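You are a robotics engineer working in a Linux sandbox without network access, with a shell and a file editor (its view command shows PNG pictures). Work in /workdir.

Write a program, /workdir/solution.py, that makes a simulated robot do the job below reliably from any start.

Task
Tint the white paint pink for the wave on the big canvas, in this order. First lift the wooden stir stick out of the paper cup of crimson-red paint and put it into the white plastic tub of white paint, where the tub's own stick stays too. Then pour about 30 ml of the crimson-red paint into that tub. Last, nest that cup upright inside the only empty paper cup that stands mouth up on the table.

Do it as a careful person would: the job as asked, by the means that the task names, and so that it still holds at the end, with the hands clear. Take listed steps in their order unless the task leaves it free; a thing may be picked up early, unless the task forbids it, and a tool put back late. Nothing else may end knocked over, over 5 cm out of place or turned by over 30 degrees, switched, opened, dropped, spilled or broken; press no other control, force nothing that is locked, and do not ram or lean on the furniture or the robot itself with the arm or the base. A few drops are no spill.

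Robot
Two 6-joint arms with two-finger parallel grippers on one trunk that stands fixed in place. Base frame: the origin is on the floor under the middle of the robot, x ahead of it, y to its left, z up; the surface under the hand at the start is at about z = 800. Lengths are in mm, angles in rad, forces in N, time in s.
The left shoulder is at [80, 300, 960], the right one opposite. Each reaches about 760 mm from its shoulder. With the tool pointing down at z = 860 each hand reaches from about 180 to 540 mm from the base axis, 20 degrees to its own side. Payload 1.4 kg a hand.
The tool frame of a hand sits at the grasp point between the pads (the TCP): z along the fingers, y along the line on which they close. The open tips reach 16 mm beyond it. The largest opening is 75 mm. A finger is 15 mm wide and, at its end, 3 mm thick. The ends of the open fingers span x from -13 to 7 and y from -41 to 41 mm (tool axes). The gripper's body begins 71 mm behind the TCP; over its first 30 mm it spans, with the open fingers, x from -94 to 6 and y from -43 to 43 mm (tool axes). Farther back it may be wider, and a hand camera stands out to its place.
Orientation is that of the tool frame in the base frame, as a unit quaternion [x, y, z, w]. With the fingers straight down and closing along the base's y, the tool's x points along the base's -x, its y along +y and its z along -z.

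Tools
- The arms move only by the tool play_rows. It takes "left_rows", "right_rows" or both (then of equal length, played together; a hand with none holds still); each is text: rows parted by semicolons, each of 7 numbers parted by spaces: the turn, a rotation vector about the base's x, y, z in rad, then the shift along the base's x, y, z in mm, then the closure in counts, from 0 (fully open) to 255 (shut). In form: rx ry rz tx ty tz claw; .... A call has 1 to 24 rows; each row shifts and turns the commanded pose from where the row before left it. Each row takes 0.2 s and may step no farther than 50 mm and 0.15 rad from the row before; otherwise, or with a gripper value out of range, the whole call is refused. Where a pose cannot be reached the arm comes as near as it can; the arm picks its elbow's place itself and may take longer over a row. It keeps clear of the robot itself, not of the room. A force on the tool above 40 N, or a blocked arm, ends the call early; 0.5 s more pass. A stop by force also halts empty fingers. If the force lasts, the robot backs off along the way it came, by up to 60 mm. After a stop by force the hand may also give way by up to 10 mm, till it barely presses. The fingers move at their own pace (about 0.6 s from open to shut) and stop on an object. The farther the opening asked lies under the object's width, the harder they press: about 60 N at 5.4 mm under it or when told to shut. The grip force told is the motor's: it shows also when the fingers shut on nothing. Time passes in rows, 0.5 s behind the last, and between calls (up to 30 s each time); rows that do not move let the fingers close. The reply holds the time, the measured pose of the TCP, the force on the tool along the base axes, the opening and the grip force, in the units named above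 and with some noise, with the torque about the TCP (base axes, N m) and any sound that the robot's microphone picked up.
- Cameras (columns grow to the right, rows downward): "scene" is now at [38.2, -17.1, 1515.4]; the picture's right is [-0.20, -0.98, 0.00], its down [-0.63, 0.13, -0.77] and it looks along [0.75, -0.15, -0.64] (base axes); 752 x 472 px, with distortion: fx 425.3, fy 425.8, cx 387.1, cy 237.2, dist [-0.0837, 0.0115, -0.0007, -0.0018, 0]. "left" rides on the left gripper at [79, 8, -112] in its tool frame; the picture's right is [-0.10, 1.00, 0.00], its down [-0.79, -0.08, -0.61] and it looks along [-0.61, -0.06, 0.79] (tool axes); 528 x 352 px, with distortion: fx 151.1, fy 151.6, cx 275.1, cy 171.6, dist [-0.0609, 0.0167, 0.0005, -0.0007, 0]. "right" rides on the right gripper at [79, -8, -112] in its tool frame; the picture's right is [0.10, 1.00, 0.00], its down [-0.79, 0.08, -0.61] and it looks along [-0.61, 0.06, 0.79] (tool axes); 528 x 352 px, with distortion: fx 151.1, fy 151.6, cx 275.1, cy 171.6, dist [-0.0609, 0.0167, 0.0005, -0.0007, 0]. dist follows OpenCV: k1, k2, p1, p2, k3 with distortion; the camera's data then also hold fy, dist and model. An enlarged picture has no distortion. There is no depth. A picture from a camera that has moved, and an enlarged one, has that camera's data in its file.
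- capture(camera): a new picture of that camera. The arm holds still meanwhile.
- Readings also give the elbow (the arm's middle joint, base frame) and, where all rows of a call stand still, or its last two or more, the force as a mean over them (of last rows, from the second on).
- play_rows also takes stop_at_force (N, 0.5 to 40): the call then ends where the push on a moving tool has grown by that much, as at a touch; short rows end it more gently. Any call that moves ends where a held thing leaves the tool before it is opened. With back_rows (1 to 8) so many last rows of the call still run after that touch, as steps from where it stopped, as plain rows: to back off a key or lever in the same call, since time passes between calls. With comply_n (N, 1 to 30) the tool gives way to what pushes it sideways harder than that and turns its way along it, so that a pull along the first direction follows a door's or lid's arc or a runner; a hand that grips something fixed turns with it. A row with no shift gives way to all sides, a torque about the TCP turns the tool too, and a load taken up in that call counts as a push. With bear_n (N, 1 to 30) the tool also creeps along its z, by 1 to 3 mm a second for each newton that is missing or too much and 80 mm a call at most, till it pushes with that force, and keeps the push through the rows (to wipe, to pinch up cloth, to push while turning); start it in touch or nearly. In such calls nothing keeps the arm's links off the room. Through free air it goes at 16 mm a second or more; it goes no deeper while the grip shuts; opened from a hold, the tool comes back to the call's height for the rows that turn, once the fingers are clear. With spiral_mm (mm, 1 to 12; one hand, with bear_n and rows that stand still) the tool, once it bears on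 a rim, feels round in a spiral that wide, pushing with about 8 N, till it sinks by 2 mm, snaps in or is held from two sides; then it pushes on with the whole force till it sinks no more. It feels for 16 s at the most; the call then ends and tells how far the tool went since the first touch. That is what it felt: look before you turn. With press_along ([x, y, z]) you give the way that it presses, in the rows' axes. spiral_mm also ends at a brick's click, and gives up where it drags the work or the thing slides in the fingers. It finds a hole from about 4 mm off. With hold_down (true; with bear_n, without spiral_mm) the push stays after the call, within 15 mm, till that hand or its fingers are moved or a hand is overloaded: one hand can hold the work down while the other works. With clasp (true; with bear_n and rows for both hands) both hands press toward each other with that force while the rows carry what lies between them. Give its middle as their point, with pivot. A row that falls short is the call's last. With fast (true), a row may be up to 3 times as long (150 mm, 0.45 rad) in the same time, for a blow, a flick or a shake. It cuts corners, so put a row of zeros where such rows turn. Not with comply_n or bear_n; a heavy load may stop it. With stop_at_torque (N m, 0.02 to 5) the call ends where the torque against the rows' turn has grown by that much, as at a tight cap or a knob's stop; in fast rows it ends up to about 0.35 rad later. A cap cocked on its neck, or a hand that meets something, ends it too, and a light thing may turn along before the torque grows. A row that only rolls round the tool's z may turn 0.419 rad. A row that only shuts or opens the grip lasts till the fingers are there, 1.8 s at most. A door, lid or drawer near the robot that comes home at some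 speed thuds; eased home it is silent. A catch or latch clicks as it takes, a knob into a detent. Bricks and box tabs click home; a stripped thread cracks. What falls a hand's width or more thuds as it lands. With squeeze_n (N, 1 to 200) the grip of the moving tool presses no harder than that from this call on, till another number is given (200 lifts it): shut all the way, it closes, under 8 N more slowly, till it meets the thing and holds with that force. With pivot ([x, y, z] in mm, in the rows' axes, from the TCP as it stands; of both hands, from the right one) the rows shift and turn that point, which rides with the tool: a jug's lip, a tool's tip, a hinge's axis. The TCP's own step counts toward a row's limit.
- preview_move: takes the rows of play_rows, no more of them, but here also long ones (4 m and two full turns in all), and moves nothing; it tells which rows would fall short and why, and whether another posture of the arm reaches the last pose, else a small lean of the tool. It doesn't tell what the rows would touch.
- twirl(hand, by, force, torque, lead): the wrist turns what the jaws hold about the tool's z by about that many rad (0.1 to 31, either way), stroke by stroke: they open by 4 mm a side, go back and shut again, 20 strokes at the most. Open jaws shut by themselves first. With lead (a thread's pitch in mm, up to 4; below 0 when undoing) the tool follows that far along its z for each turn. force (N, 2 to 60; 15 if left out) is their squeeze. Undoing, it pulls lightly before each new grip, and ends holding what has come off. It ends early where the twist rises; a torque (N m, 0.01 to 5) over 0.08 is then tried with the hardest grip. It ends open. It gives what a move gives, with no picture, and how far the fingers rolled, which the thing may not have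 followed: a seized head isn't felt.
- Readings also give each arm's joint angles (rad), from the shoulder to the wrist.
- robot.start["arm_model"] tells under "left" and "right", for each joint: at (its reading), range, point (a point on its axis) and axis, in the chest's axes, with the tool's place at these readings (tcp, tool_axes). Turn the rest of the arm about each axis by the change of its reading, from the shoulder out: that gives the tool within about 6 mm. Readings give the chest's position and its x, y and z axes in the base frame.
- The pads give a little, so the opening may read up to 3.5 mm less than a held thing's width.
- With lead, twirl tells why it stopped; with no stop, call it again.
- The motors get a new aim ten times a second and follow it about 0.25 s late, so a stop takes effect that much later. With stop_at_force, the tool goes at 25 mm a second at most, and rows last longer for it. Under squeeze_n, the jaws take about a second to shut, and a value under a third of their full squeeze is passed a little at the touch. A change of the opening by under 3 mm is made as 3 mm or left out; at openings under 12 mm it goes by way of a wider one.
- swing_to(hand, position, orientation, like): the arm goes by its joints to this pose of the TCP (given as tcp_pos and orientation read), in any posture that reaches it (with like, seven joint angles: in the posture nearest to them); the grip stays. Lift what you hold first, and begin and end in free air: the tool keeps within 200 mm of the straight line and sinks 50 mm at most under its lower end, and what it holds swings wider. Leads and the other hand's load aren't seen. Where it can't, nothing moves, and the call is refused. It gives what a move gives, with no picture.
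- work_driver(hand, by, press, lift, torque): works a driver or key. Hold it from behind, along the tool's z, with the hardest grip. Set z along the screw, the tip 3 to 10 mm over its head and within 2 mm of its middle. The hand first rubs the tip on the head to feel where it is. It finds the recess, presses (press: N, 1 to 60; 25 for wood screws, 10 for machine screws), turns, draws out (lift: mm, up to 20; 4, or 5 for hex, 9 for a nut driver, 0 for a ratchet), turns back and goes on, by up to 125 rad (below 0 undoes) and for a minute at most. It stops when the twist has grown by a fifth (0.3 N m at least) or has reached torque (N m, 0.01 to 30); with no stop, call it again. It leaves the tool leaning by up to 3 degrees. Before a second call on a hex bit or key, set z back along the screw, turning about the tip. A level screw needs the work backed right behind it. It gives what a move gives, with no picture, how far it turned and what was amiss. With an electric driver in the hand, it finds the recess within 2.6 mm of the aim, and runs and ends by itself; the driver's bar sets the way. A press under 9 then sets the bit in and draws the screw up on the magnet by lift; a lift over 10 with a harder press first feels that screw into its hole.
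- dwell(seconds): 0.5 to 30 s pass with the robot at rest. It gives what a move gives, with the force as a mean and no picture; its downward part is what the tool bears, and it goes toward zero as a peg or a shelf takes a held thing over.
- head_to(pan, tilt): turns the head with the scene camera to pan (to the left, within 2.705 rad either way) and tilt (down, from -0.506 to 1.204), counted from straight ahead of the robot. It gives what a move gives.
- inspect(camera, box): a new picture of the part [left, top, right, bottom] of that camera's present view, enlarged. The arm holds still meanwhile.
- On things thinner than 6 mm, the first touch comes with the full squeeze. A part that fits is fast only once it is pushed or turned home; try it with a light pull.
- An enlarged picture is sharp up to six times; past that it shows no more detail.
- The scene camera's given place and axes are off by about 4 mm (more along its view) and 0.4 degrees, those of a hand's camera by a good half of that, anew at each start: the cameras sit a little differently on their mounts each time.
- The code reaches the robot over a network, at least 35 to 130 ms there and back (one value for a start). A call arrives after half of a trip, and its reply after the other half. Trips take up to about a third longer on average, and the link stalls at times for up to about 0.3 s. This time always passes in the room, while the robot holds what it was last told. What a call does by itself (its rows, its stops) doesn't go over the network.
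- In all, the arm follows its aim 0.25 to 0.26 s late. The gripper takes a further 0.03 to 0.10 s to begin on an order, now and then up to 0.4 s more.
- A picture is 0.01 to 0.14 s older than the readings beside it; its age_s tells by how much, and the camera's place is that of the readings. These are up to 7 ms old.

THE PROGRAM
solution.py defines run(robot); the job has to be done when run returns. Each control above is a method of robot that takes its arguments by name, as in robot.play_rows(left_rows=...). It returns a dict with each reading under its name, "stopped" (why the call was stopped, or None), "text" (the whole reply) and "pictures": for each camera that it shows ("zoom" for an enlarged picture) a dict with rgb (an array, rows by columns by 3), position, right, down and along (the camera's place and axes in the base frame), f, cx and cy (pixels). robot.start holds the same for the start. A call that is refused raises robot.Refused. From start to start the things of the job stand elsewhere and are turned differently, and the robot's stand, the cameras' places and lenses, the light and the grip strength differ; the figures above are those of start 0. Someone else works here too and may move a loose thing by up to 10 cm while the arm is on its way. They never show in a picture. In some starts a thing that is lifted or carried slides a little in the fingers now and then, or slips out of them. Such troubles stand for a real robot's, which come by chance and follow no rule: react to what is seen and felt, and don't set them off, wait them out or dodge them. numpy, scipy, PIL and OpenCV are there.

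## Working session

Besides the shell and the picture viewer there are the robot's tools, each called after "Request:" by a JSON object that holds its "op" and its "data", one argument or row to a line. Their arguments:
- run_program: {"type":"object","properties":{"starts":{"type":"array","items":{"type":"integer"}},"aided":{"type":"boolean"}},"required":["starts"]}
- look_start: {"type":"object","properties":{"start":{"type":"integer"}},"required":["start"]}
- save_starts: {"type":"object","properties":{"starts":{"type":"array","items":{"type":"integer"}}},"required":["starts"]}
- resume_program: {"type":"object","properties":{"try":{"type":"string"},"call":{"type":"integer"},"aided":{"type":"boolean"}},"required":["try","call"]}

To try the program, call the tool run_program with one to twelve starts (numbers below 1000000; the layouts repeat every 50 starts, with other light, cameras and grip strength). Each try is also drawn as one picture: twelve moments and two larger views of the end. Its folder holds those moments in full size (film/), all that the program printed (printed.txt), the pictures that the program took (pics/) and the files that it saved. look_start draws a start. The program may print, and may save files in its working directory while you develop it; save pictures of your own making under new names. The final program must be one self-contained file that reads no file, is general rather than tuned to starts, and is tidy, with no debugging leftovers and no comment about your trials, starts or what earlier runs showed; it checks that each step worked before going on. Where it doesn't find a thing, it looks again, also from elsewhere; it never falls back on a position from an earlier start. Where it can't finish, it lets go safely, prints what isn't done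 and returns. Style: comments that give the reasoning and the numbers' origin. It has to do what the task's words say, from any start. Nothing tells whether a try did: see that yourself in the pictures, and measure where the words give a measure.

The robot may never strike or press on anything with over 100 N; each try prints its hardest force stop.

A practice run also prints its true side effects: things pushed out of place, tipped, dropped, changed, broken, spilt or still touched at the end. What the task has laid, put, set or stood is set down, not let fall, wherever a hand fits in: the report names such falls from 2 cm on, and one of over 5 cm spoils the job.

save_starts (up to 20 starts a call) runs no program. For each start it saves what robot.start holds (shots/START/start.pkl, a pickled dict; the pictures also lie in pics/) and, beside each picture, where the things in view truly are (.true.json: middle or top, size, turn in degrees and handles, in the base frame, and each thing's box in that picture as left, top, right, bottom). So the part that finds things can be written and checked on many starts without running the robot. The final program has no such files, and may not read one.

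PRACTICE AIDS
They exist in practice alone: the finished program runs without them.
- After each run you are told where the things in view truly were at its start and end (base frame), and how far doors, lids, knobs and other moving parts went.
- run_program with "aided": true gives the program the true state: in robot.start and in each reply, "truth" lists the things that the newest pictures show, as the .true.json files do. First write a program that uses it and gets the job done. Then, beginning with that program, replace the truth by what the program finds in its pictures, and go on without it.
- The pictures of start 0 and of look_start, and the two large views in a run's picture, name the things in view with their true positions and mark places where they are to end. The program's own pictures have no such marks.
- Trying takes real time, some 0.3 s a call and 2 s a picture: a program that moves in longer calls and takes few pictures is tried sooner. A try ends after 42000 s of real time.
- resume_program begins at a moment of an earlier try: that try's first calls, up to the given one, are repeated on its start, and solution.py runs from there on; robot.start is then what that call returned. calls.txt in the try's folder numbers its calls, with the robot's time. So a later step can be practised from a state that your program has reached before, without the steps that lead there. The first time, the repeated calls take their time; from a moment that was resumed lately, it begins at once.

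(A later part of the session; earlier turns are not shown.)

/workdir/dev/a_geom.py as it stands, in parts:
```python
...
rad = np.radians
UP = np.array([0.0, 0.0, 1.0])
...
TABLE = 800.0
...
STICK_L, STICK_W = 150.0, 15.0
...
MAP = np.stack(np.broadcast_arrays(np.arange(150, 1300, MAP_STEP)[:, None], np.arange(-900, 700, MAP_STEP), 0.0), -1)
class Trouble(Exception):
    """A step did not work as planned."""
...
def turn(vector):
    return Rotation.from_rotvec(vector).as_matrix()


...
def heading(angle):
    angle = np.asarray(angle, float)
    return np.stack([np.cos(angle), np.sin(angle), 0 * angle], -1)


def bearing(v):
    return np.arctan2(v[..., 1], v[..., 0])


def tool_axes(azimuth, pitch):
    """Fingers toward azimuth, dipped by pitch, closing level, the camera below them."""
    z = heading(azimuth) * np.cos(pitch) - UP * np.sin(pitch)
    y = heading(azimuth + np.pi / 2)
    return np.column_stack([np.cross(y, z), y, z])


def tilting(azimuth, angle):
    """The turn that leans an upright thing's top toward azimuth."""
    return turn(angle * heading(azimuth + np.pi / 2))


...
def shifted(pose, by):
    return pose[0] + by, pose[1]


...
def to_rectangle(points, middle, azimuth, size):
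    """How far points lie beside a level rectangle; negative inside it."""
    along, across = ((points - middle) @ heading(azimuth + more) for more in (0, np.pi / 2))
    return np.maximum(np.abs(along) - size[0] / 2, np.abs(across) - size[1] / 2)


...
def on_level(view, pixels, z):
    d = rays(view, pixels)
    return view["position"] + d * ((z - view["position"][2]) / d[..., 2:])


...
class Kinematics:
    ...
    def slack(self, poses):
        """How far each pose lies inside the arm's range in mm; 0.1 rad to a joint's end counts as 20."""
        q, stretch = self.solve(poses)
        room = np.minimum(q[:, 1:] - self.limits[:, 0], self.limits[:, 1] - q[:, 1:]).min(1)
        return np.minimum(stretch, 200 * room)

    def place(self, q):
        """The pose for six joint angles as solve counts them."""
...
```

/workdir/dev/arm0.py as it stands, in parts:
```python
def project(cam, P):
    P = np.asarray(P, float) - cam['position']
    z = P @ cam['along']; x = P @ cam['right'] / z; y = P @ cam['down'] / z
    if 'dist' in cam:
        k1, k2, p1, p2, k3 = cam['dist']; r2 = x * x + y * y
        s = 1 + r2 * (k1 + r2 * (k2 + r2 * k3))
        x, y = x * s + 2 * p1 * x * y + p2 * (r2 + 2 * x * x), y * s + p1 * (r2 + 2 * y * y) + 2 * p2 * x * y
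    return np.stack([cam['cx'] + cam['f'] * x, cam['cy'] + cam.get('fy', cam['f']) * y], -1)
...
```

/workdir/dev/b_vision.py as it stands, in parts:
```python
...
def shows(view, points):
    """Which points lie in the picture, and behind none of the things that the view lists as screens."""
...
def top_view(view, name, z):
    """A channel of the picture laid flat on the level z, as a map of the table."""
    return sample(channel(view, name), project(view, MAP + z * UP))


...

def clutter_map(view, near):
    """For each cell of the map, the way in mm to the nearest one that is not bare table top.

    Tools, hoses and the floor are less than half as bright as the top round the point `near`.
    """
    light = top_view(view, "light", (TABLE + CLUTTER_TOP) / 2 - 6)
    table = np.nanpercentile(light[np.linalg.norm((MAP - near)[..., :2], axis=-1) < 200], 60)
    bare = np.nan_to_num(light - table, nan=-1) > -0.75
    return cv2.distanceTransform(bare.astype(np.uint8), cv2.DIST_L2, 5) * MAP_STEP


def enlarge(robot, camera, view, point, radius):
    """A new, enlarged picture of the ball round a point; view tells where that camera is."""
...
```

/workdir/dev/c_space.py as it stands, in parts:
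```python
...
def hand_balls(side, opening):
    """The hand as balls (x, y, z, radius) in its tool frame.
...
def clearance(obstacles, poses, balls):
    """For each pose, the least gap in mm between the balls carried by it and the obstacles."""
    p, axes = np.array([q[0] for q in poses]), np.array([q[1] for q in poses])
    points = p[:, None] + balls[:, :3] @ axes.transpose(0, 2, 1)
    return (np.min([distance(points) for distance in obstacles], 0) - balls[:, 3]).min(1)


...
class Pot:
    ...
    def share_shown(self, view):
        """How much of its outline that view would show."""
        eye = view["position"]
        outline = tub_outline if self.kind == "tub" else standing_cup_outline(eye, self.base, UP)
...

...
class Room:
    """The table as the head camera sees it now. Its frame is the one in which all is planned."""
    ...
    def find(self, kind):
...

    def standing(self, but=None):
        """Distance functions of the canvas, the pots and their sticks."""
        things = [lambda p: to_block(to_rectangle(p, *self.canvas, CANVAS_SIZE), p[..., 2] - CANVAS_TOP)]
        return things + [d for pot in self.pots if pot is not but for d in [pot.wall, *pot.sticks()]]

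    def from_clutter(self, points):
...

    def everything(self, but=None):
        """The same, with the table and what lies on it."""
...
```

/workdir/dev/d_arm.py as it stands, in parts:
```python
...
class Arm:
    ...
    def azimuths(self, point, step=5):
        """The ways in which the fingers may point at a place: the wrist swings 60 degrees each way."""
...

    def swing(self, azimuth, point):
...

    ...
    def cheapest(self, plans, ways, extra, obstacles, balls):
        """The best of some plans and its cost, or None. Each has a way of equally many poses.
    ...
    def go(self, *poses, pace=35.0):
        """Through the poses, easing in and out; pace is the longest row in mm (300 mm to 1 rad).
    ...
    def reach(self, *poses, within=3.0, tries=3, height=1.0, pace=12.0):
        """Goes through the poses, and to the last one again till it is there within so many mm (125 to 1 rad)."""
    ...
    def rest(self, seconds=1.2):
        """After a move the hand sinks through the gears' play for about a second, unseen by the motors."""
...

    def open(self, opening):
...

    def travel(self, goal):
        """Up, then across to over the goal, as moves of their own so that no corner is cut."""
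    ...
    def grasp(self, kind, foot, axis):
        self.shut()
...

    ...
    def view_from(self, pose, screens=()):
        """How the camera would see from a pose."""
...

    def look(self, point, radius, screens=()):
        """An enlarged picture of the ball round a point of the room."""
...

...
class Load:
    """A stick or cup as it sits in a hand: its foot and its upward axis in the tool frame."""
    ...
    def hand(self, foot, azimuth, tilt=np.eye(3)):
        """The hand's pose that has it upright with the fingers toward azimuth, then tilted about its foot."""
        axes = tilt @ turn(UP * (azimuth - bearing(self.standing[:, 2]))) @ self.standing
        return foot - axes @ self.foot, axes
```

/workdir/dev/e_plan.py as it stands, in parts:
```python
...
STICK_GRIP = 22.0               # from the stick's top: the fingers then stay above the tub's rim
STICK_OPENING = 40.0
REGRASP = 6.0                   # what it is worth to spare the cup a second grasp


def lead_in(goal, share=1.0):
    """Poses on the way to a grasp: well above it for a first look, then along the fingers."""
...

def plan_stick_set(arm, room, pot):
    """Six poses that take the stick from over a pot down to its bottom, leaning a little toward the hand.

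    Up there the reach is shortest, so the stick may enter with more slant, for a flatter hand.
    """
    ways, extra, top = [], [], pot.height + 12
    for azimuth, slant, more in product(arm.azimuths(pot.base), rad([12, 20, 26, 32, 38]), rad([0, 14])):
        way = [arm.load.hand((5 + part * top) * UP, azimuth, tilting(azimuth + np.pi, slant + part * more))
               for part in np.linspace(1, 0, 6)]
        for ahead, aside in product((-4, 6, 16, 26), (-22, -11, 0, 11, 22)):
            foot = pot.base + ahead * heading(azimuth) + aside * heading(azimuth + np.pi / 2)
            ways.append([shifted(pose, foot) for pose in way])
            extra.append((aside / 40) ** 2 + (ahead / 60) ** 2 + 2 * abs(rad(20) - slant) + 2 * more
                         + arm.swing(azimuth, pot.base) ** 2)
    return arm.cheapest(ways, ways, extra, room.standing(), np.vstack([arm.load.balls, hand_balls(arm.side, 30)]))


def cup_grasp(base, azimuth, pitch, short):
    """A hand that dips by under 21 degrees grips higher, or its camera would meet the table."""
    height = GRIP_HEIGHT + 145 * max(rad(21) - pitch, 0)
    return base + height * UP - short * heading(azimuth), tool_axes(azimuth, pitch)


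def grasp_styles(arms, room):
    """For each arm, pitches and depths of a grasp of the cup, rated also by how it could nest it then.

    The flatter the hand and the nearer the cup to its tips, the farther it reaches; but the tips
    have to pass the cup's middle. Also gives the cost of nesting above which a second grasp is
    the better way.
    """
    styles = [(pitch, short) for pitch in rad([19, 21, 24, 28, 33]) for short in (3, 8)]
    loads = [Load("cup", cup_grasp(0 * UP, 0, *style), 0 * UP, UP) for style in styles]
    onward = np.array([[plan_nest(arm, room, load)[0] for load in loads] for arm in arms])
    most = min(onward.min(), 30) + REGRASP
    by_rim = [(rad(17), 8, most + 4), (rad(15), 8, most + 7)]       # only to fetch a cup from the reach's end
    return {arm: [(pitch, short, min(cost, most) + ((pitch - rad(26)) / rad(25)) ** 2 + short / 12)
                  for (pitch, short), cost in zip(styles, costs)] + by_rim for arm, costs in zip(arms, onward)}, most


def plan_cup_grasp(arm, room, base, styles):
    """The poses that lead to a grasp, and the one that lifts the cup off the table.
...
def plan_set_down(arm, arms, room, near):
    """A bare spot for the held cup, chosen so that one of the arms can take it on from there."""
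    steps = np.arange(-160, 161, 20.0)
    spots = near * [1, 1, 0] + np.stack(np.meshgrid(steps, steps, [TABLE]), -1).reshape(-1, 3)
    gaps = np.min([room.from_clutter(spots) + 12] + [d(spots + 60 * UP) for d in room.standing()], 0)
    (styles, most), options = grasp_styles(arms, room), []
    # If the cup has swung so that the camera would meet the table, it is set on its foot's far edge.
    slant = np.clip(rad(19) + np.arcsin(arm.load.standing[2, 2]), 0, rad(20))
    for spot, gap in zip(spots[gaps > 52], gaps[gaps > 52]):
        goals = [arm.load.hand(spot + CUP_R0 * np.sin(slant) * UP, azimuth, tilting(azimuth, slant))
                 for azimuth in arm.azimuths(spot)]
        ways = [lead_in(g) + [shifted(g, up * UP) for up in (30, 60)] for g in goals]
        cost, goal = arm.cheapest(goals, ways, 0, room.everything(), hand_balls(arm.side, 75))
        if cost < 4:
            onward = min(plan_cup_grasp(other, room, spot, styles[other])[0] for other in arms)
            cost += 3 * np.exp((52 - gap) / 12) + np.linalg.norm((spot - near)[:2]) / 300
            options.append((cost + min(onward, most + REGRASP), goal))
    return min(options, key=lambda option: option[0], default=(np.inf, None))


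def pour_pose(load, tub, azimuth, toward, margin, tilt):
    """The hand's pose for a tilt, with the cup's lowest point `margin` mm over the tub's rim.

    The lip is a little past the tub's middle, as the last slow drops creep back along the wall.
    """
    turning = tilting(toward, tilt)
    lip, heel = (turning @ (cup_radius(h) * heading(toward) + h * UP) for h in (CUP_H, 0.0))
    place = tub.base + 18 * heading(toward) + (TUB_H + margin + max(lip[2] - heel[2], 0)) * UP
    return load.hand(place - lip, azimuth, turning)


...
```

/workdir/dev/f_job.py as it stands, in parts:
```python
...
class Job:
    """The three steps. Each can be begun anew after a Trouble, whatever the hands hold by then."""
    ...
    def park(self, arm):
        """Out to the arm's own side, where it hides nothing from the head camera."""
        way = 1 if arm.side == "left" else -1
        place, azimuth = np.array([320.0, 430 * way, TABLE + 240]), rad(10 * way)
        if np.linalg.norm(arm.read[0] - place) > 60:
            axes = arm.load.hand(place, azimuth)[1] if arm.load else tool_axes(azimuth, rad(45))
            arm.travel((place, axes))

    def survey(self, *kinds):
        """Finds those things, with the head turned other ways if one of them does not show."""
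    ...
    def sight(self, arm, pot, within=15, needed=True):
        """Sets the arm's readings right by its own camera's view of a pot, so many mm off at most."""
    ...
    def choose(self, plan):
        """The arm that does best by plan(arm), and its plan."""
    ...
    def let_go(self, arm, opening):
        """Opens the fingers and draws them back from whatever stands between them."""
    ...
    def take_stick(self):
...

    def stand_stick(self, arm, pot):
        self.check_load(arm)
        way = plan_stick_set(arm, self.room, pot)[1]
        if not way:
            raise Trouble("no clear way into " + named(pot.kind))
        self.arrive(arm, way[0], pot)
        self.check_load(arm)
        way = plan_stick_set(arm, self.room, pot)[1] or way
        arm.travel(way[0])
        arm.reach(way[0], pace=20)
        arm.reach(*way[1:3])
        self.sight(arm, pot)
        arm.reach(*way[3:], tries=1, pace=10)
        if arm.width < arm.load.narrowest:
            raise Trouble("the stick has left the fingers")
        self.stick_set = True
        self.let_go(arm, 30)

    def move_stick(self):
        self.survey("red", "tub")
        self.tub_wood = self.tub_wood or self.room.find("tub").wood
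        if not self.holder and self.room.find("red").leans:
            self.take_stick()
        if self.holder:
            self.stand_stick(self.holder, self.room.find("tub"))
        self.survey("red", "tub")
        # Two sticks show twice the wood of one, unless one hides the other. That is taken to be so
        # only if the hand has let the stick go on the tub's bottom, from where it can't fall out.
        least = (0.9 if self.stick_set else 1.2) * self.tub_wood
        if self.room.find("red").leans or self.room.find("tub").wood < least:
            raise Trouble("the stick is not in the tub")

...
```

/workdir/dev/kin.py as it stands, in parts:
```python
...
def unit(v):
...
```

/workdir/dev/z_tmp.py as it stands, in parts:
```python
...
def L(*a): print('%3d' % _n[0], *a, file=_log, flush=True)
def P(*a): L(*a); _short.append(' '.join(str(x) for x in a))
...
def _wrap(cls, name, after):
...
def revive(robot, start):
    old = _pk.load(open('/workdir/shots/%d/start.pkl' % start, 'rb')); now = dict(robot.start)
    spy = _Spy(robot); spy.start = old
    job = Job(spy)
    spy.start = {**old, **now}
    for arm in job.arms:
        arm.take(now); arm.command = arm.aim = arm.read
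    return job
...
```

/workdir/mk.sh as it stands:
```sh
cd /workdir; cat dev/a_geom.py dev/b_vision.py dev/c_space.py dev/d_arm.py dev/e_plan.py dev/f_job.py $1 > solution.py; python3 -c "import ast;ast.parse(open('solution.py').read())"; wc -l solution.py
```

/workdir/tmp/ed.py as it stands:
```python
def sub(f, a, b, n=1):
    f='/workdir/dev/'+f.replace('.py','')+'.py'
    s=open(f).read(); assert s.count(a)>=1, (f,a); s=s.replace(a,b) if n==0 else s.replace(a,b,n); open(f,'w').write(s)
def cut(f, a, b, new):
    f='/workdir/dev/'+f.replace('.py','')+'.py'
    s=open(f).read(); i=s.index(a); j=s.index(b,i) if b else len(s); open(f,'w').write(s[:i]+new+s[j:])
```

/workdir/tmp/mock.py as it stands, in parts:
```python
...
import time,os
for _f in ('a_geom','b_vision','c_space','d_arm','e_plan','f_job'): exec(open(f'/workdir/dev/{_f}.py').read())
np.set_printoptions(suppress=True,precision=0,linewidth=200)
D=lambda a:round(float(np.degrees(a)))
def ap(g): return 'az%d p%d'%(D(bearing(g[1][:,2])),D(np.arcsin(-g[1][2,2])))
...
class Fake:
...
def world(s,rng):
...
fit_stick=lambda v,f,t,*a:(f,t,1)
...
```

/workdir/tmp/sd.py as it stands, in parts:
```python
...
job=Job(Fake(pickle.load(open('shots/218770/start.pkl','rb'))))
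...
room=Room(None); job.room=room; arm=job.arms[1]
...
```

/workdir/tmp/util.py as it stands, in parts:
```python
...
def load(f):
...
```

```bash
cd /workdir; export OMP_NUM_THREADS=1 OPENBLAS_NUM_THREADS=1; cp -r dev dev_bak8; cd tmp; cat > e3.py <<'E'
from ed import *
cut('e_plan','    (styles, most), options = grasp_styles(arms, room), []','def pour_pose','''    (styles, most), options, balls = grasp_styles(arms, room), [], hand_balls(arm.side, 75)

    def standing(spot, azimuth, slant):
        return arm.load.hand(spot + CUP_R0 * np.sin(slant) * UP, azimuth, tilting(azimuth, slant))

    # If the cup sits so in the fingers that the camera would meet the table, it is set on its foot's far edge.
    slants = rad(np.arange(21))
    heights = clearance([lambda p: p[..., 2]], [standing(0, 0, slant) for slant in slants], balls)
    slant = slants[np.argmax(heights >= min(7, heights.max()))]
    for spot, gap in zip(spots[gaps > 52], gaps[gaps > 52]):
        goals = [standing(spot, azimuth, slant) for azimuth in arm.azimuths(spot)]
        ways = [lead_in(g) + [shifted(g, up * UP) for up in (30, 60)] for g in goals]
        cost, goal = arm.cheapest(goals, ways, 0, room.everything(), balls)
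        if goal:
            onward = min(plan_cup_grasp(other, room, spot, styles[other])[0] for other in arms)
            cost += 3 * np.exp((52 - gap) / 12) + np.linalg.norm((spot - near)[:2]) / 300
            options.append((cost + min(onward, most + REGRASP), goal))
    return min(options, key=lambda option: option[0], default=(np.inf, None))


''')
cut('e_plan','def plan_stick_set','def cup_grasp','''def plan_stick_set(arm, room, pot, load):
    """Six poses that take the stick from over a pot down to its bottom, leaning a little toward the hand.

    Up there the reach is shortest, so the stick may enter with more slant, for a flatter hand. One
    that was taken off the table may need slants so wide that it comes to lie on the rim first.
    """
    top, balls = pot.height + 12, np.vstack([load.balls, hand_balls(arm.side, 30)])
    for slants, aheads in (((12, 20, 26, 32, 38), (-4, 6, 16, 26)), ((-58, -48, -38, -26, 48, 58), (16, 26, 36))):
        ways, extra = [], []
        for azimuth, slant, more in product(arm.azimuths(pot.base), rad(slants), rad([0, 14])):
            lean, slant = azimuth + np.pi * (slant > 0), abs(slant)
            way = [load.hand(part * top * UP, azimuth, tilting(lean, slant + part * more))
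                   for part in np.linspace(1, 0, 6)]
            if arm.slack([shifted(pose, pot.base) for pose in way]).min() < -45:
                continue
            for ahead, aside in product(aheads, (-22, -11, 0, 11, 22)):
                high = max(top - (ahead + pot.radii[0]) / np.tan(slant), 5) if slant > rad(40) else 5
                foot = pot.base - ahead * heading(lean) - aside * heading(lean + np.pi / 2)
                ways.append([shifted(pose, foot + max(high - (5 - i) * top / 5 * (high > 5), 5) * UP)
                             for i, pose in enumerate(way)])
                extra.append((aside / 40) ** 2 + (ahead / 60) ** 2 + 2 * abs(rad(20) - slant) + 2 * more
                             + arm.swing(azimuth, pot.base) ** 2 + (high - 5) / 15)
        cost, way = arm.cheapest(ways, ways, extra, room.standing(), balls) if ways else (np.inf, None)
        if way:
            break
    return cost, way


''')
sub('f_job','plan_stick_set(arm, self.room, pot)','plan_stick_set(arm, self.room, pot, arm.load)',0)
sub('d_arm','''        """The hand's pose that has it upright with the fingers toward azimuth, then tilted about its foot."""
        axes = tilt @ turn(UP * (azimuth - bearing(self.standing[:, 2]))) @ self.standing''','''        """The hand's pose that has it upright with the jaws closing across azimuth, then tilted about its foot."""
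        axes = tilt @ turn(UP * (azimuth + np.pi / 2 - bearing(self.standing[:, 1]))) @ self.standing''')
E
python3 e3.py; cd ..; cat > tmp/sd2.py <<'E'
from sd import *
t=time.time(); c,g=plan_set_down(arm,job.arms,room,near); f,a=arm.load.place(g); print(c,ap(g),f,D(np.arccos(a[2])),time.time()-t)
E
python3 tmp/sd2.py; cat > tmp/ly.py <<'E'
from mock import *
# which holds of a lying stick can be set into the tub: angle = from the fingers to the foot, + on the camera's side
for s in (25,7,3,29,5,33):
    world(s,np.random.default_rng([s,0])); job=Job(Fake(pickle.load(open('shots/%d/start.pkl'%s,'rb')))); room=Room(None); tub=room.find('tub')
    for arm in job.arms:
        o=[]
        for angle in (-90,-70,-55,-44,90,110,130):
            down=np.array([np.sin(rad(angle)),0,np.cos(rad(angle))]); load=Load('stick',(np.zeros(3),np.eye(3)),[0,0,14]+128*down,-down)
            t=time.time(); c,w=plan_stick_set(arm,room,tub,load)
            if w: f,a=load.place(w[-1]); o.append('%d: %.1f sl%d h%d p%d'%(angle,c,D(np.arccos(a[2])),f[2]-800,D(np.arcsin(-w[-1][1][2,2]))))
        print(tub.base[:2],arm.side[0],' | '.join(o),'%.1fs'%(time.time()-t),flush=True)
E
python3 tmp/ly.py
```

```text
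5.661367224640806 az8 p25 [722. -13. 802.] 4 6.41444730758667
[ 415. -135.] l 90: 2.0 sl26 h5 p26 | 110: 2.1 sl26 h5 p6 | 130: 5.9 sl48 h45 p8 0.9s
[ 415. -135.] r -70: 8.9 sl48 h45 p68 | -55: 6.8 sl48 h45 p83 | -44: 6.1 sl48 h54 p86 | 90: 3.2 sl26 h5 p26 | 110: 3.2 sl26 h5 p6 | 130: 5.7 sl48 h45 p8 0.5s
[ 464. -134.] l 90: 3.1 sl12 h5 p-12 | 110: 2.1 sl26 h5 p6 | 130: 5.8 sl48 h45 p8 1.1s
[ 464. -134.] r -55: 7.5 sl58 h68 p87 | -44: 6.8 sl48 h45 p86 | 90: 3.1 sl26 h5 p26 | 110: 3.1 sl26 h5 p6 | 130: 5.7 sl48 h45 p8 0.8s
[ 472. -193.] l 90: 1.6 sl12 h5 p-12 | 110: 2.1 sl26 h5 p6 | 130: 5.9 sl48 h45 p8 1.2s
[ 472. -193.] r -55: 7.2 sl58 h68 p87 | -44: 6.7 sl48 h45 p86 | 90: 2.8 sl26 h5 p26 | 110: 2.9 sl26 h5 p6 | 130: 5.8 sl48 h45 p8 1.1s
[ 512. -185.] l 90: 1.5 sl12 h5 p-12 | 110: 2.1 sl26 h5 p6 | 130: 5.8 sl48 h45 p8 0.9s
[ 512. -185.] r -55: 9.4 sl58 h80 p87 | -44: 6.7 sl48 h45 p86 | 90: 2.8 sl26 h5 p26 | 110: 2.9 sl26 h5 p6 | 130: 5.8 sl48 h45 p8 0.9s
[511. -89.] l 90: 3.0 sl12 h5 p-12 | 110: 2.1 sl26 h5 p6 | 130: 5.8 sl48 h45 p8 2.1s
[511. -89.] r -44: 6.9 sl58 h68 p76 | 90: 3.2 sl26 h5 p26 | 110: 3.2 sl26 h5 p6 | 130: 5.7 sl48 h45 p8 0.9s
[ 566. -137.] l 90: 1.5 sl12 h5 p-12 | 110: 2.1 sl26 h5 p6 | 130: 5.8 sl48 h45 p8 0.8s
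[ 566. -137.] r -44: 7.3 sl58 h74 p76 | 90: 2.9 sl26 h5 p26 | 110: 3.0 sl26 h5 p6 | 130: 5.8 sl48 h45 p8 1.2s
```

```bash
cd /workdir; export OMP_NUM_THREADS=1 OPENBLAS_NUM_THREADS=1; cd tmp; cat > e4.py <<'E'
from ed import *
cut('e_plan','def plan_stick_set','def cup_grasp','''def plan_stick_set(arm, room, pot):
    """Six poses that take the stick from over a pot down to its bottom, leaning a little toward the hand.

    Up there the reach is shortest, so the stick may enter with more slant, for a flatter hand. One
    that is held crosswise, as from the table, leans away from the hand instead.
    """
    ways, extra, top = [], [], pot.height + 12
    crosswise = arm.load.axis[2] > -0.4
    for azimuth, slant, more in product(arm.azimuths(pot.base), rad([12, 20, 26, 32, 38]), rad([0, 14])):
        inward = azimuth + np.pi * crosswise
        way = [arm.load.hand((5 + part * top) * UP, azimuth, tilting(inward + np.pi, slant + part * more))
               for part in np.linspace(1, 0, 6)]
        for ahead, aside in product((-4, 6, 16, 26), (-22, -11, 0, 11, 22)):
            foot = pot.base + ahead * heading(inward) + aside * heading(inward + np.pi / 2)
            ways.append([shifted(pose, foot) for pose in way])
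            extra.append((aside / 40) ** 2 + (ahead / 60) ** 2 + 2 * abs(rad(20) - slant) + 2 * more
                         + arm.swing(azimuth, pot.base) ** 2)
    return arm.cheapest(ways, ways, extra, room.standing(), np.vstack([arm.load.balls, hand_balls(arm.side, 30)]))


def on_tips(point, axes):
    """Poses that bring the fingers' lower corner straight down to 5 mm over a point."""
    corner = min((axes @ [x, 0, 16] for x in (-4, 6)), key=lambda corner: corner[2])
    return [(point - corner + up * UP, axes) for up in (90, 45, 20, 5)]


def plan_stick_pickup(arm, room, foot, top):
    """A grasp of a lying stick's edges: how far from its top, the hand's axes, and whether the hold is fit for the tub.

    It is so only with a steep hand near the top and the foot on the camera's side, as the wrist
    can't turn the hand upside down.
    """
    plans, extra, down = [], [], unit(foot - top)
    for grip, askew, backward, pitch in product(STICK_GRIP + np.array([0, 18, 36]), rad([0, -18, 18]), (0, 1),
                                                rad(np.arange(46, 113, 11))):
        fit = backward and grip == STICK_GRIP and pitch > rad(70)
        plans.append((grip, tool_axes(bearing(down) + askew + backward * np.pi, pitch), fit))
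        extra.append(6 * (not fit) + 10 * askew ** 2 + grip / 40)
    ways = [on_tips(top + grip * down, axes) for grip, axes, _ in plans]
    return arm.cheapest(plans, ways, extra, room.everything(), hand_balls(arm.side, TABLE_OPENING))


def plan_stick_turn(arm, room, grip, axes, down):
    """The way to lay a stick down across the arm, where it shows and the fingers reach it straight from above."""
    ways, view = [], dict(room.view, screens=room.standing())
    for x, y, aside in product(range(240, 541, 20), range(-400, 401, 20), rad([-100, -80, 80, 100])):
        spot = np.array([x, y, TABLE])
        toward = bearing(spot - arm.kinematics.swivel) + aside
        points = spot + np.linspace(-grip, STICK_L - grip, 7)[:, None] * heading(toward)
        if room.from_clutter(points).min() > 35 and shows(view, points).all():
            again = on_tips(spot + (STICK_GRIP - grip) * heading(toward), tool_axes(toward + np.pi, np.pi / 2))
            ways.append(on_tips(spot, turn((toward - bearing(down)) * UP) @ axes) + again)
    balls = hand_balls(arm.side, 75)
    return arm.cheapest([way[:4] for way in ways], ways, 0, room.standing(), balls)[1] if ways else None


''')
sub('e_plan','STICK_OPENING = 40.0\n','STICK_OPENING = 40.0\nTABLE_OPENING = 30.0            # for a stick that lies among the tools\n')
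sub('f_job','plan_stick_set(arm, self.room, pot, arm.load)','plan_stick_set(arm, self.room, pot)',0)
sub('b_vision','def clutter_map','''def lying_stick_guess(view):
    """Foot and top of the best narrow strip on the table that is red at one end and bare wood at the other."""
    wood, red = (np.nan_to_num(top_view(view, name, TABLE)).clip(0, 0.3).astype(np.float32) for name in ("wood", "red"))
    offsets, best = MAP[:61, :61] - MAP[30, 30], []
    for azimuth in rad(np.arange(0, 360, 4)):
        scores = []
        for image, middle, length in ((wood, -32, 86), (red, 55, 40)):
            aside = to_rectangle(offsets, middle * heading(azimuth), azimuth, (length, STICK_W))
            on, beside = aside < -1, (aside > 3) & (aside < 12)
            scores.append(cv2.filter2D(image, -1, on / on.sum() - beside / beside.sum()))
        score = np.minimum(*scores) + 0.2 * np.maximum(*scores)
        best.append((score.max(), MAP.reshape(-1, 3)[score.argmax()] + TABLE * UP, STICK_L / 2 * heading(azimuth)))
    _, middle, half = max(best, key=lambda b: b[0])
    return middle + half, middle - half


def fit_lying_stick(view, foot, top, place):
    return fit_stick(view, foot, top, unit(np.cross(UP, top - foot)), STICK_L, place, 0.05)


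def clutter_map''')
sub('c_space','    def standing(self, but=None):','''    def fallen_stick(self):
        """Foot and top of the red stick if it lies on the table, else None."""
        foot, top = lying_stick_guess(self.view)
        view = enlarge(self.robot, "scene", self.view, (foot + top) / 2, 95)
        *ends, seen = fit_lying_stick(view, foot, top, 5.0)
        return on_level(view, project(view, ends), TABLE) if seen > 0.5 else None

    def standing(self, but=None):''')
sub('f_job','''            axes = arm.load.hand(place, azimuth)[1] if arm.load else tool_axes(azimuth, rad(45))
            arm.travel((place, axes))''','''            cup = arm.load and arm.load.kind == "cup"
            arm.travel((place, arm.load.hand(place, azimuth)[1] if cup else tool_axes(azimuth, rad(45))))''')
sub('f_job','    def stand_stick(self','''    def lower_on_tips(self, arm, way):
        """The joints are soft: told to go 5 mm too deep, the tips just bear on the table."""
        arm.reach(way[-2], within=2.0)
        arm.go(shifted(way[-1], -10 * UP), pace=6)

    def pick_up_stick(self, foot, top):
        """Takes a fallen stick. If that hold is unfit for the tub, the stick is only laid down handier."""
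        arm, (grip, axes, fit) = self.choose(lambda arm: plan_stick_pickup(arm, self.room, foot, top))
        down = unit(foot - top)
        onward = fit or plan_stick_turn(arm, self.room, grip, axes, down)
        if not onward:
            raise Trouble("no room to turn the stick round")
        arm.open(TABLE_OPENING)
        arm.travel(on_tips(top + grip * down, axes)[0])
        for stage, within in ((0, 40), (1, 15)):
            view = arm.view_from(arm.pose)
            self.sight(arm, max(self.room.pots, key=lambda pot: pot.share_shown(view)), within, needed=False)
            arm.reach(on_tips(top + grip * down, axes)[stage], pace=20)
        for stage in (1, 2):
            arm.reach(on_tips(top + grip * unit(foot - top), axes)[stage])
            arm.rest()
            foot, top, seen = fit_lying_stick(arm.look((foot + top) / 2, 90), foot, top, 8.0)
            if seen < 0.4:
                raise Trouble("the fallen stick does not show")
        way = on_tips(top + grip * unit(foot - top), axes)
        self.lower_on_tips(arm, way)
        arm.grasp("stick", foot, unit(top - foot))
        arm.go(way[0], pace=12)
        if not fit:
            arm.travel(onward[0])
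            self.lower_on_tips(arm, onward)
            self.let_go(arm, TABLE_OPENING)
            self.survey("red", "tub")

    def stand_stick(self''')
sub('f_job','''            self.take_stick()
        if self.holder:''','''            self.take_stick()
        for _ in range(2):
            if not self.holder and (ends := self.room.fallen_stick()) is not None:
                self.pick_up_stick(*ends)
        if self.holder:''')
E
python3 e4.py; cd ..; cat > dev/z_drop.py <<'E'

# lets the stick go once, after the lift
_ts = Job.take_stick
def _take(s):
    _ts(s)
    if not _T.get('dropped'):
        _T['dropped'] = 1; arm = s.holder
        r = np.random.default_rng(int(abs(s.robot.start['left_tcp_pos'][0]) * 10))
        arm.go(shifted(arm.pose, r.uniform(45, 75) * heading(rad(r.uniform(130, 200)))), pace=20)
        arm.open(40); arm.rest(1.0); raise Trouble('dropped on purpose')
Job.take_stick = _take
_wrap(Room, 'fallen_stick', lambda r, s: P('fallen', r if r is None else r.round().tolist(), _T.get('magenta stir stick', {}).get('centre'), _T.get('magenta stir stick', {}).get('foot_top_z')))
_fl = fit_lying_stick
def fit_lying_stick(v, f, t, p):
    r = _fl(v, f, t, p); L('   lying', r[0], r[1], round(r[2], 2), 'from', f, t); return r
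Job.pour = Job.nest = lambda s: None
E
cat dev/z_dbg.py dev/z_drop.py > dev/z_tmp.py; sh mk.sh dev/z_tmp.py; python3 tmp/mock.py 2 20 29
```

```text
1857 solution.py
2 stick l az-32 p20; set az-67 p35; cup r az-15 p19; pour az14 as80 m18; nest az20 p16 h29 sl3 12s
20 stick l az-32 p20; set az-61 p35; cup r az-8 p19; down [626.  91.]; cup l az-11 p24; pour az-41 as-80 m18; nest az-5 p22 h29 sl2 23s
29 stick l az-32 p20; set az-62 p35; cup r az-11 p28; down [675. -83.]; cup l az-47 p24; pour az-47 as-80 m18; nest az-16 p23 h35 sl1 30s
```

Request:
{"op": "run_program", "data": {
  "starts": [25,7,5,33],
  "aided": true
}}

```text
start 25: the program ran to its end; ended at 213 s after 161 calls; force stops 0; side effects: none; picture: runs/061_start25/film.png
truly, at the start (base frame, mm): magenta stir stick middle [575.0, -62.0, 867.0], turned 148.0 degrees; white paint tub middle [410.0, -135.0, 854.0], turned 90.0 degrees; magenta paint cup middle [593.0, -73.0, 839.0], turned 90.0 degrees; empty paper cup middle [663.0, 80.0, 839.0], turned 17.0 degrees; white stir stick middle [407.0, -126.0, 861.0], turned 109.0 degrees; upturned paper cup middle [554.0, -178.0, 839.0], turned -50.0 degrees; airbrush middle [422.0, 42.0, 808.0], turned 179.0 degrees; airbrush trigger middle [412.0, 15.0, 811.0], slid to -0.0 (shut 0.0, open 3.0); large wet canvas middle [750.0, -450.0, 893.0], turned 90.0 degrees; blue stir stick middle [658.0, -18.0, 867.0], turned -173.0 degrees; blue paint cup middle [679.0, -16.0, 839.0], turned 90.0 degrees; upturned paper cup middle [554.0, -722.0, 839.0], turned -50.0 degrees
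truly, at the end (base frame, mm): magenta stir stick middle [389.0, -135.0, 864.0], turned 123.0 degrees; white paint tub middle [410.0, -135.0, 854.0], turned 90.0 degrees; magenta paint cup middle [597.0, -67.0, 839.0], turned 105.0 degrees; empty paper cup middle [663.0, 80.0, 839.0], turned 17.0 degrees; white stir stick middle [407.0, -126.0, 861.0], turned 109.0 degrees; upturned paper cup middle [554.0, -178.0, 839.0], turned -50.0 degrees; upturned paper cup middle [554.0, -722.0, 839.0], turned -50.0 degrees
truly, parts that move: airbrush trigger slides from 0 (shut) to 3 (open) mm: -0 at the start, -0 to -0 on the way, -0 at the end
Setback: dropped on purpose
Setback: the fallen stick does not show
Done: about 0 ml poured.
shut l 14.2 [551.6 -47.6 911.3] az-28 p25
release stick [519.6 -76.4 899.7] tilt 37.0
TROUBLE 39 dropped on purpose
fallen [[522.0, -58.0, 800.0], [405.0, 24.0, 800.0]] [461.0, -15.0, 810.0] [800.0, 821.0]
shut l 14.5 [433.   -6.6 825.9] az-34 p69
release stick [248.5   0.1 790.3] tilt 81.1
fallen [[249.0, 0.0, 800.0], [328.0, 128.0, 800.0]] [291.0, 66.0, 802.0] [800.0, 804.0]
TROUBLE 104 the fallen stick does not show
fallen [[230.0, -68.0, 800.0], [309.0, 60.0, 800.0]] [272.0, -2.0, 801.0] [800.0, 802.0]
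shut l 14.2 [299.   42.6 816.6] az-121 p68
release stick [ 386.  -149.5  805.3] tilt 12.2
peak MB 212 limit (-1, -1) (-1, -1)

start 7: the program ran to its end; ended at 76 s after 89 calls; force stops 0; side effects: none; picture: runs/061_start7/film.png
truly, at the start (base frame, mm): magenta stir stick middle [625.0, -62.0, 867.0], turned 148.0 degrees; white paint tub middle [460.0, -135.0, 854.0], turned 90.0 degrees; magenta paint cup middle [643.0, -73.0, 839.0], turned 90.0 degrees; empty paper cup middle [720.0, 124.0, 839.0], turned 159.0 degrees; white stir stick middle [457.0, -126.0, 861.0], turned 109.0 degrees; upturned paper cup middle [604.0, -178.0, 839.0], turned -50.0 degrees; airbrush middle [472.0, 42.0, 808.0], turned 179.0 degrees; airbrush trigger middle [462.0, 15.0, 811.0], slid to -0.0 (shut 0.0, open 3.0); blue stir stick middle [708.0, -18.0, 867.0], turned -173.0 degrees; large wet canvas middle [800.0, -450.0, 893.0], turned 90.0 degrees; blue paint cup middle [729.0, -16.0, 839.0], turned 90.0 degrees
truly, at the end (base frame, mm): magenta stir stick middle [500.0, -2.0, 811.0], turned 156.0 degrees; white paint tub middle [460.0, -135.0, 854.0], turned 90.0 degrees; magenta paint cup middle [643.0, -73.0, 839.0], turned 90.0 degrees; empty paper cup middle [720.0, 124.0, 839.0], turned 159.0 degrees; white stir stick middle [457.0, -126.0, 861.0], turned 109.0 degrees; upturned paper cup middle [604.0, -178.0, 839.0], turned -50.0 degrees
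truly, parts that move: airbrush trigger slides from 0 (shut) to 3 (open) mm: -0 at the start, -0 to -0 on the way, -0 at the end
Setback: dropped on purpose
Setback: no arm has a clear way
Setback: no arm has a clear way
Setback: no arm has a clear way
Setback: no arm has a clear way
Not done: the stick is not in the tub; the paint is not poured; the cup is not nested
shut l 14.5 [596.2 -49.7 907.3] az-30 p25
release stick [571.7 -55.1 902.5] tilt 37.4
TROUBLE 39 dropped on purpose
fallen [[564.0, -36.0, 800.0], [439.0, 27.0, 800.0]] [500.0, -2.0, 811.0] [799.0, 823.0]
TROUBLE 50 no arm has a clear way
fallen [[564.0, -36.0, 800.0], [438.0, 26.0, 800.0]] [500.0, -2.0, 811.0] [799.0, 823.0]
TROUBLE 60 no arm has a clear way
fallen [[564.0, -36.0, 800.0], [439.0, 27.0, 800.0]] [500.0, -2.0, 811.0] [799.0, 823.0]
TROUBLE 70 no arm has a clear way
fallen [[564.0, -36.0, 800.0], [438.0, 27.0, 800.0]] [500.0, -2.0, 811.0] [799.0, 823.0]
TROUBLE 80 no arm has a clear way
peak MB 212 limit (-1, -1) (-1, -1)

start 5: the program ran to its end; ended at 72 s after 85 calls; force stops 0; side effects: none; picture: runs/061_start5/film.png
truly, at the start (base frame, mm): magenta stir stick middle [675.0, -12.0, 867.0], turned 148.0 degrees; white paint tub middle [510.0, -85.0, 854.0], turned 90.0 degrees; magenta paint cup middle [693.0, -23.0, 839.0], turned 90.0 degrees; empty paper cup middle [683.0, 118.0, 839.0], turned -157.0 degrees; white stir stick middle [507.0, -76.0, 861.0], turned 109.0 degrees; airbrush middle [522.0, 92.0, 808.0], turned 179.0 degrees; airbrush trigger middle [512.0, 65.0, 811.0], slid to -0.0 (shut 0.0, open 3.0); upturned paper cup middle [654.0, -128.0, 839.0], turned -50.0 degrees
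truly, at the end (base frame, mm): magenta stir stick middle [568.0, 85.0, 814.0], turned 144.0 degrees; white paint tub middle [510.0, -85.0, 854.0], turned 90.0 degrees; magenta paint cup middle [693.0, -23.0, 839.0], turned 90.0 degrees; empty paper cup middle [683.0, 118.0, 839.0], turned -157.0 degrees; white stir stick middle [507.0, -76.0, 861.0], turned 109.0 degrees
truly, parts that move: airbrush trigger slides from 0 (shut) to 3 (open) mm: -0 at the start, -0 to -0 on the way, -0 at the end
Setback: dropped on purpose
Setback: no arm has a clear way
Setback: no arm has a clear way
Setback: no arm has a clear way
Setback: no arm has a clear way
Not done: the stick is not in the tub; the paint is not poured; the cup is not nested
shut l 14.5 [641.7   5.9 905.8] az-32 p25
release stick [638.3  34.  891.2] tilt 36.3
TROUBLE 38 dropped on purpose
fallen [[633.0, 42.0, 800.0], [509.0, 131.0, 800.0]] [568.0, 85.0, 814.0] [812.0, 817.0]
TROUBLE 48 no arm has a clear way
fallen [[633.0, 42.0, 800.0], [509.0, 131.0, 800.0]] [568.0, 85.0, 814.0] [812.0, 817.0]
TROUBLE 57 no arm has a clear way
fallen [[633.0, 42.0, 800.0], [509.0, 131.0, 800.0]] [568.0, 85.0, 814.0] [812.0, 817.0]
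TROUBLE 66 no arm has a clear way
fallen [[633.0, 42.0, 800.0], [509.0, 131.0, 800.0]] [568.0, 85.0, 814.0] [812.0, 817.0]
TROUBLE 76 no arm has a clear way
peak MB 212 limit (-1, -1) (-1, -1)

start 33: the program ran to its end; ended at 77 s after 84 calls; force stops 0; side effects: none; picture: runs/061_start33/film.png
truly, at the start (base frame, mm): magenta stir stick middle [725.0, -62.0, 867.0], turned 148.0 degrees; white paint tub middle [560.0, -135.0, 854.0], turned 90.0 degrees; magenta paint cup middle [743.0, -73.0, 839.0], turned 90.0 degrees; empty paper cup middle [737.0, 63.0, 839.0], turned 99.0 degrees; white stir stick middle [557.0, -126.0, 861.0], turned 109.0 degrees; airbrush middle [572.0, 42.0, 808.0], turned 179.0 degrees; upturned paper cup middle [704.0, -178.0, 839.0], turned -50.0 degrees
truly, at the end (base frame, mm): magenta stir stick middle [594.0, -16.0, 811.0], turned 143.0 degrees; white paint tub middle [560.0, -135.0, 854.0], turned 90.0 degrees; magenta paint cup middle [743.0, -73.0, 839.0], turned 90.0 degrees; empty paper cup middle [737.0, 63.0, 839.0], turned 99.0 degrees; white stir stick middle [557.0, -126.0, 861.0], turned 109.0 degrees
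truly, parts that move: airbrush trigger slides from 0 (shut) to 3 (open) mm: -0 at the start, -0 to -0 on the way, -0 at the end
Setback: dropped on purpose
Setback: no arm has a clear way
Setback: no arm has a clear way
Setback: no arm has a clear way
Setback: no arm has a clear way
Not done: the stick is not in the tub; the paint is not poured; the cup is not nested
shut l 14.6 [691.8 -48.1 904.2] az-32 p20
release stick [667.7 -64.3 893.9] tilt 33.3
TROUBLE 38 dropped on purpose
fallen [[654.0, -65.0, 800.0], [547.0, 26.0, 800.0]] [594.0, -16.0, 811.0] [799.0, 823.0]
TROUBLE 48 no arm has a clear way
fallen [[654.0, -65.0, 800.0], [547.0, 26.0, 800.0]] [594.0, -16.0, 811.0] [799.0, 823.0]
TROUBLE 57 no arm has a clear way
fallen [[654.0, -65.0, 800.0], [547.0, 26.0, 800.0]] [594.0, -16.0, 811.0] [799.0, 823.0]
TROUBLE 66 no arm has a clear way
fallen None [594.0, -16.0, 811.0] [799.0, 823.0]
fallen [[654.0, -65.0, 800.0], [547.0, 26.0, 800.0]] [594.0, -16.0, 811.0] [799.0, 823.0]
TROUBLE 76 no arm has a clear way
peak MB 211 limit (-1, -1) (-1, -1)
```

```bash
cd /workdir; ls; wc -l dev/*.py; cat mk.sh; ls runs | tail -20
```

```text
dev
dev_bak1
dev_bak2
dev_bak3
dev_bak4
dev_bak5
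dev_bak6
dev_bak7
dev_bak8
keep
mk.sh
pics
runs
shots
sol_v54_clean.py
sol_v57_clean.py
solution.py
start0
tmp
   195 dev/a_geom.py
    37 dev/arm0.py
   475 dev/b_vision.py
   149 dev/c_space.py
   268 dev/d_arm.py
    19 dev/dbg.py
    36 dev/e1.py
   234 dev/e_plan.py
   427 dev/f_job.py
    48 dev/kin.py
    60 dev/p1.py
    44 dev/p2.py
    37 dev/p3.py
    28 dev/p4.py
    24 dev/p5.py
     8 dev/z_cal.py
    93 dev/z_dbg.py
    16 dev/z_drop.py
    17 dev/z_fake.py
    11 dev/z_res.py
   109 dev/z_tmp.py
    14 dev/z_x.py
  2349 total
cd /workdir; cat dev/a_geom.py dev/b_vision.py dev/c_space.py dev/d_arm.py dev/e_plan.py dev/f_job.py $1 > solution.py; python3 -c "import ast;ast.parse(open('solution.py').read())"; wc -l solution.py
057_start124479
057_start218770
057_start233357
057_start326503
057_start410326
057_start457489
057_start572205
057_start613835
057_start672895
057_start716175
057_start723740
057_start79987
058_start124479
058_start218770
058_start716175
060_start218770
061_start25
061_start33
061_start5
061_start7
```

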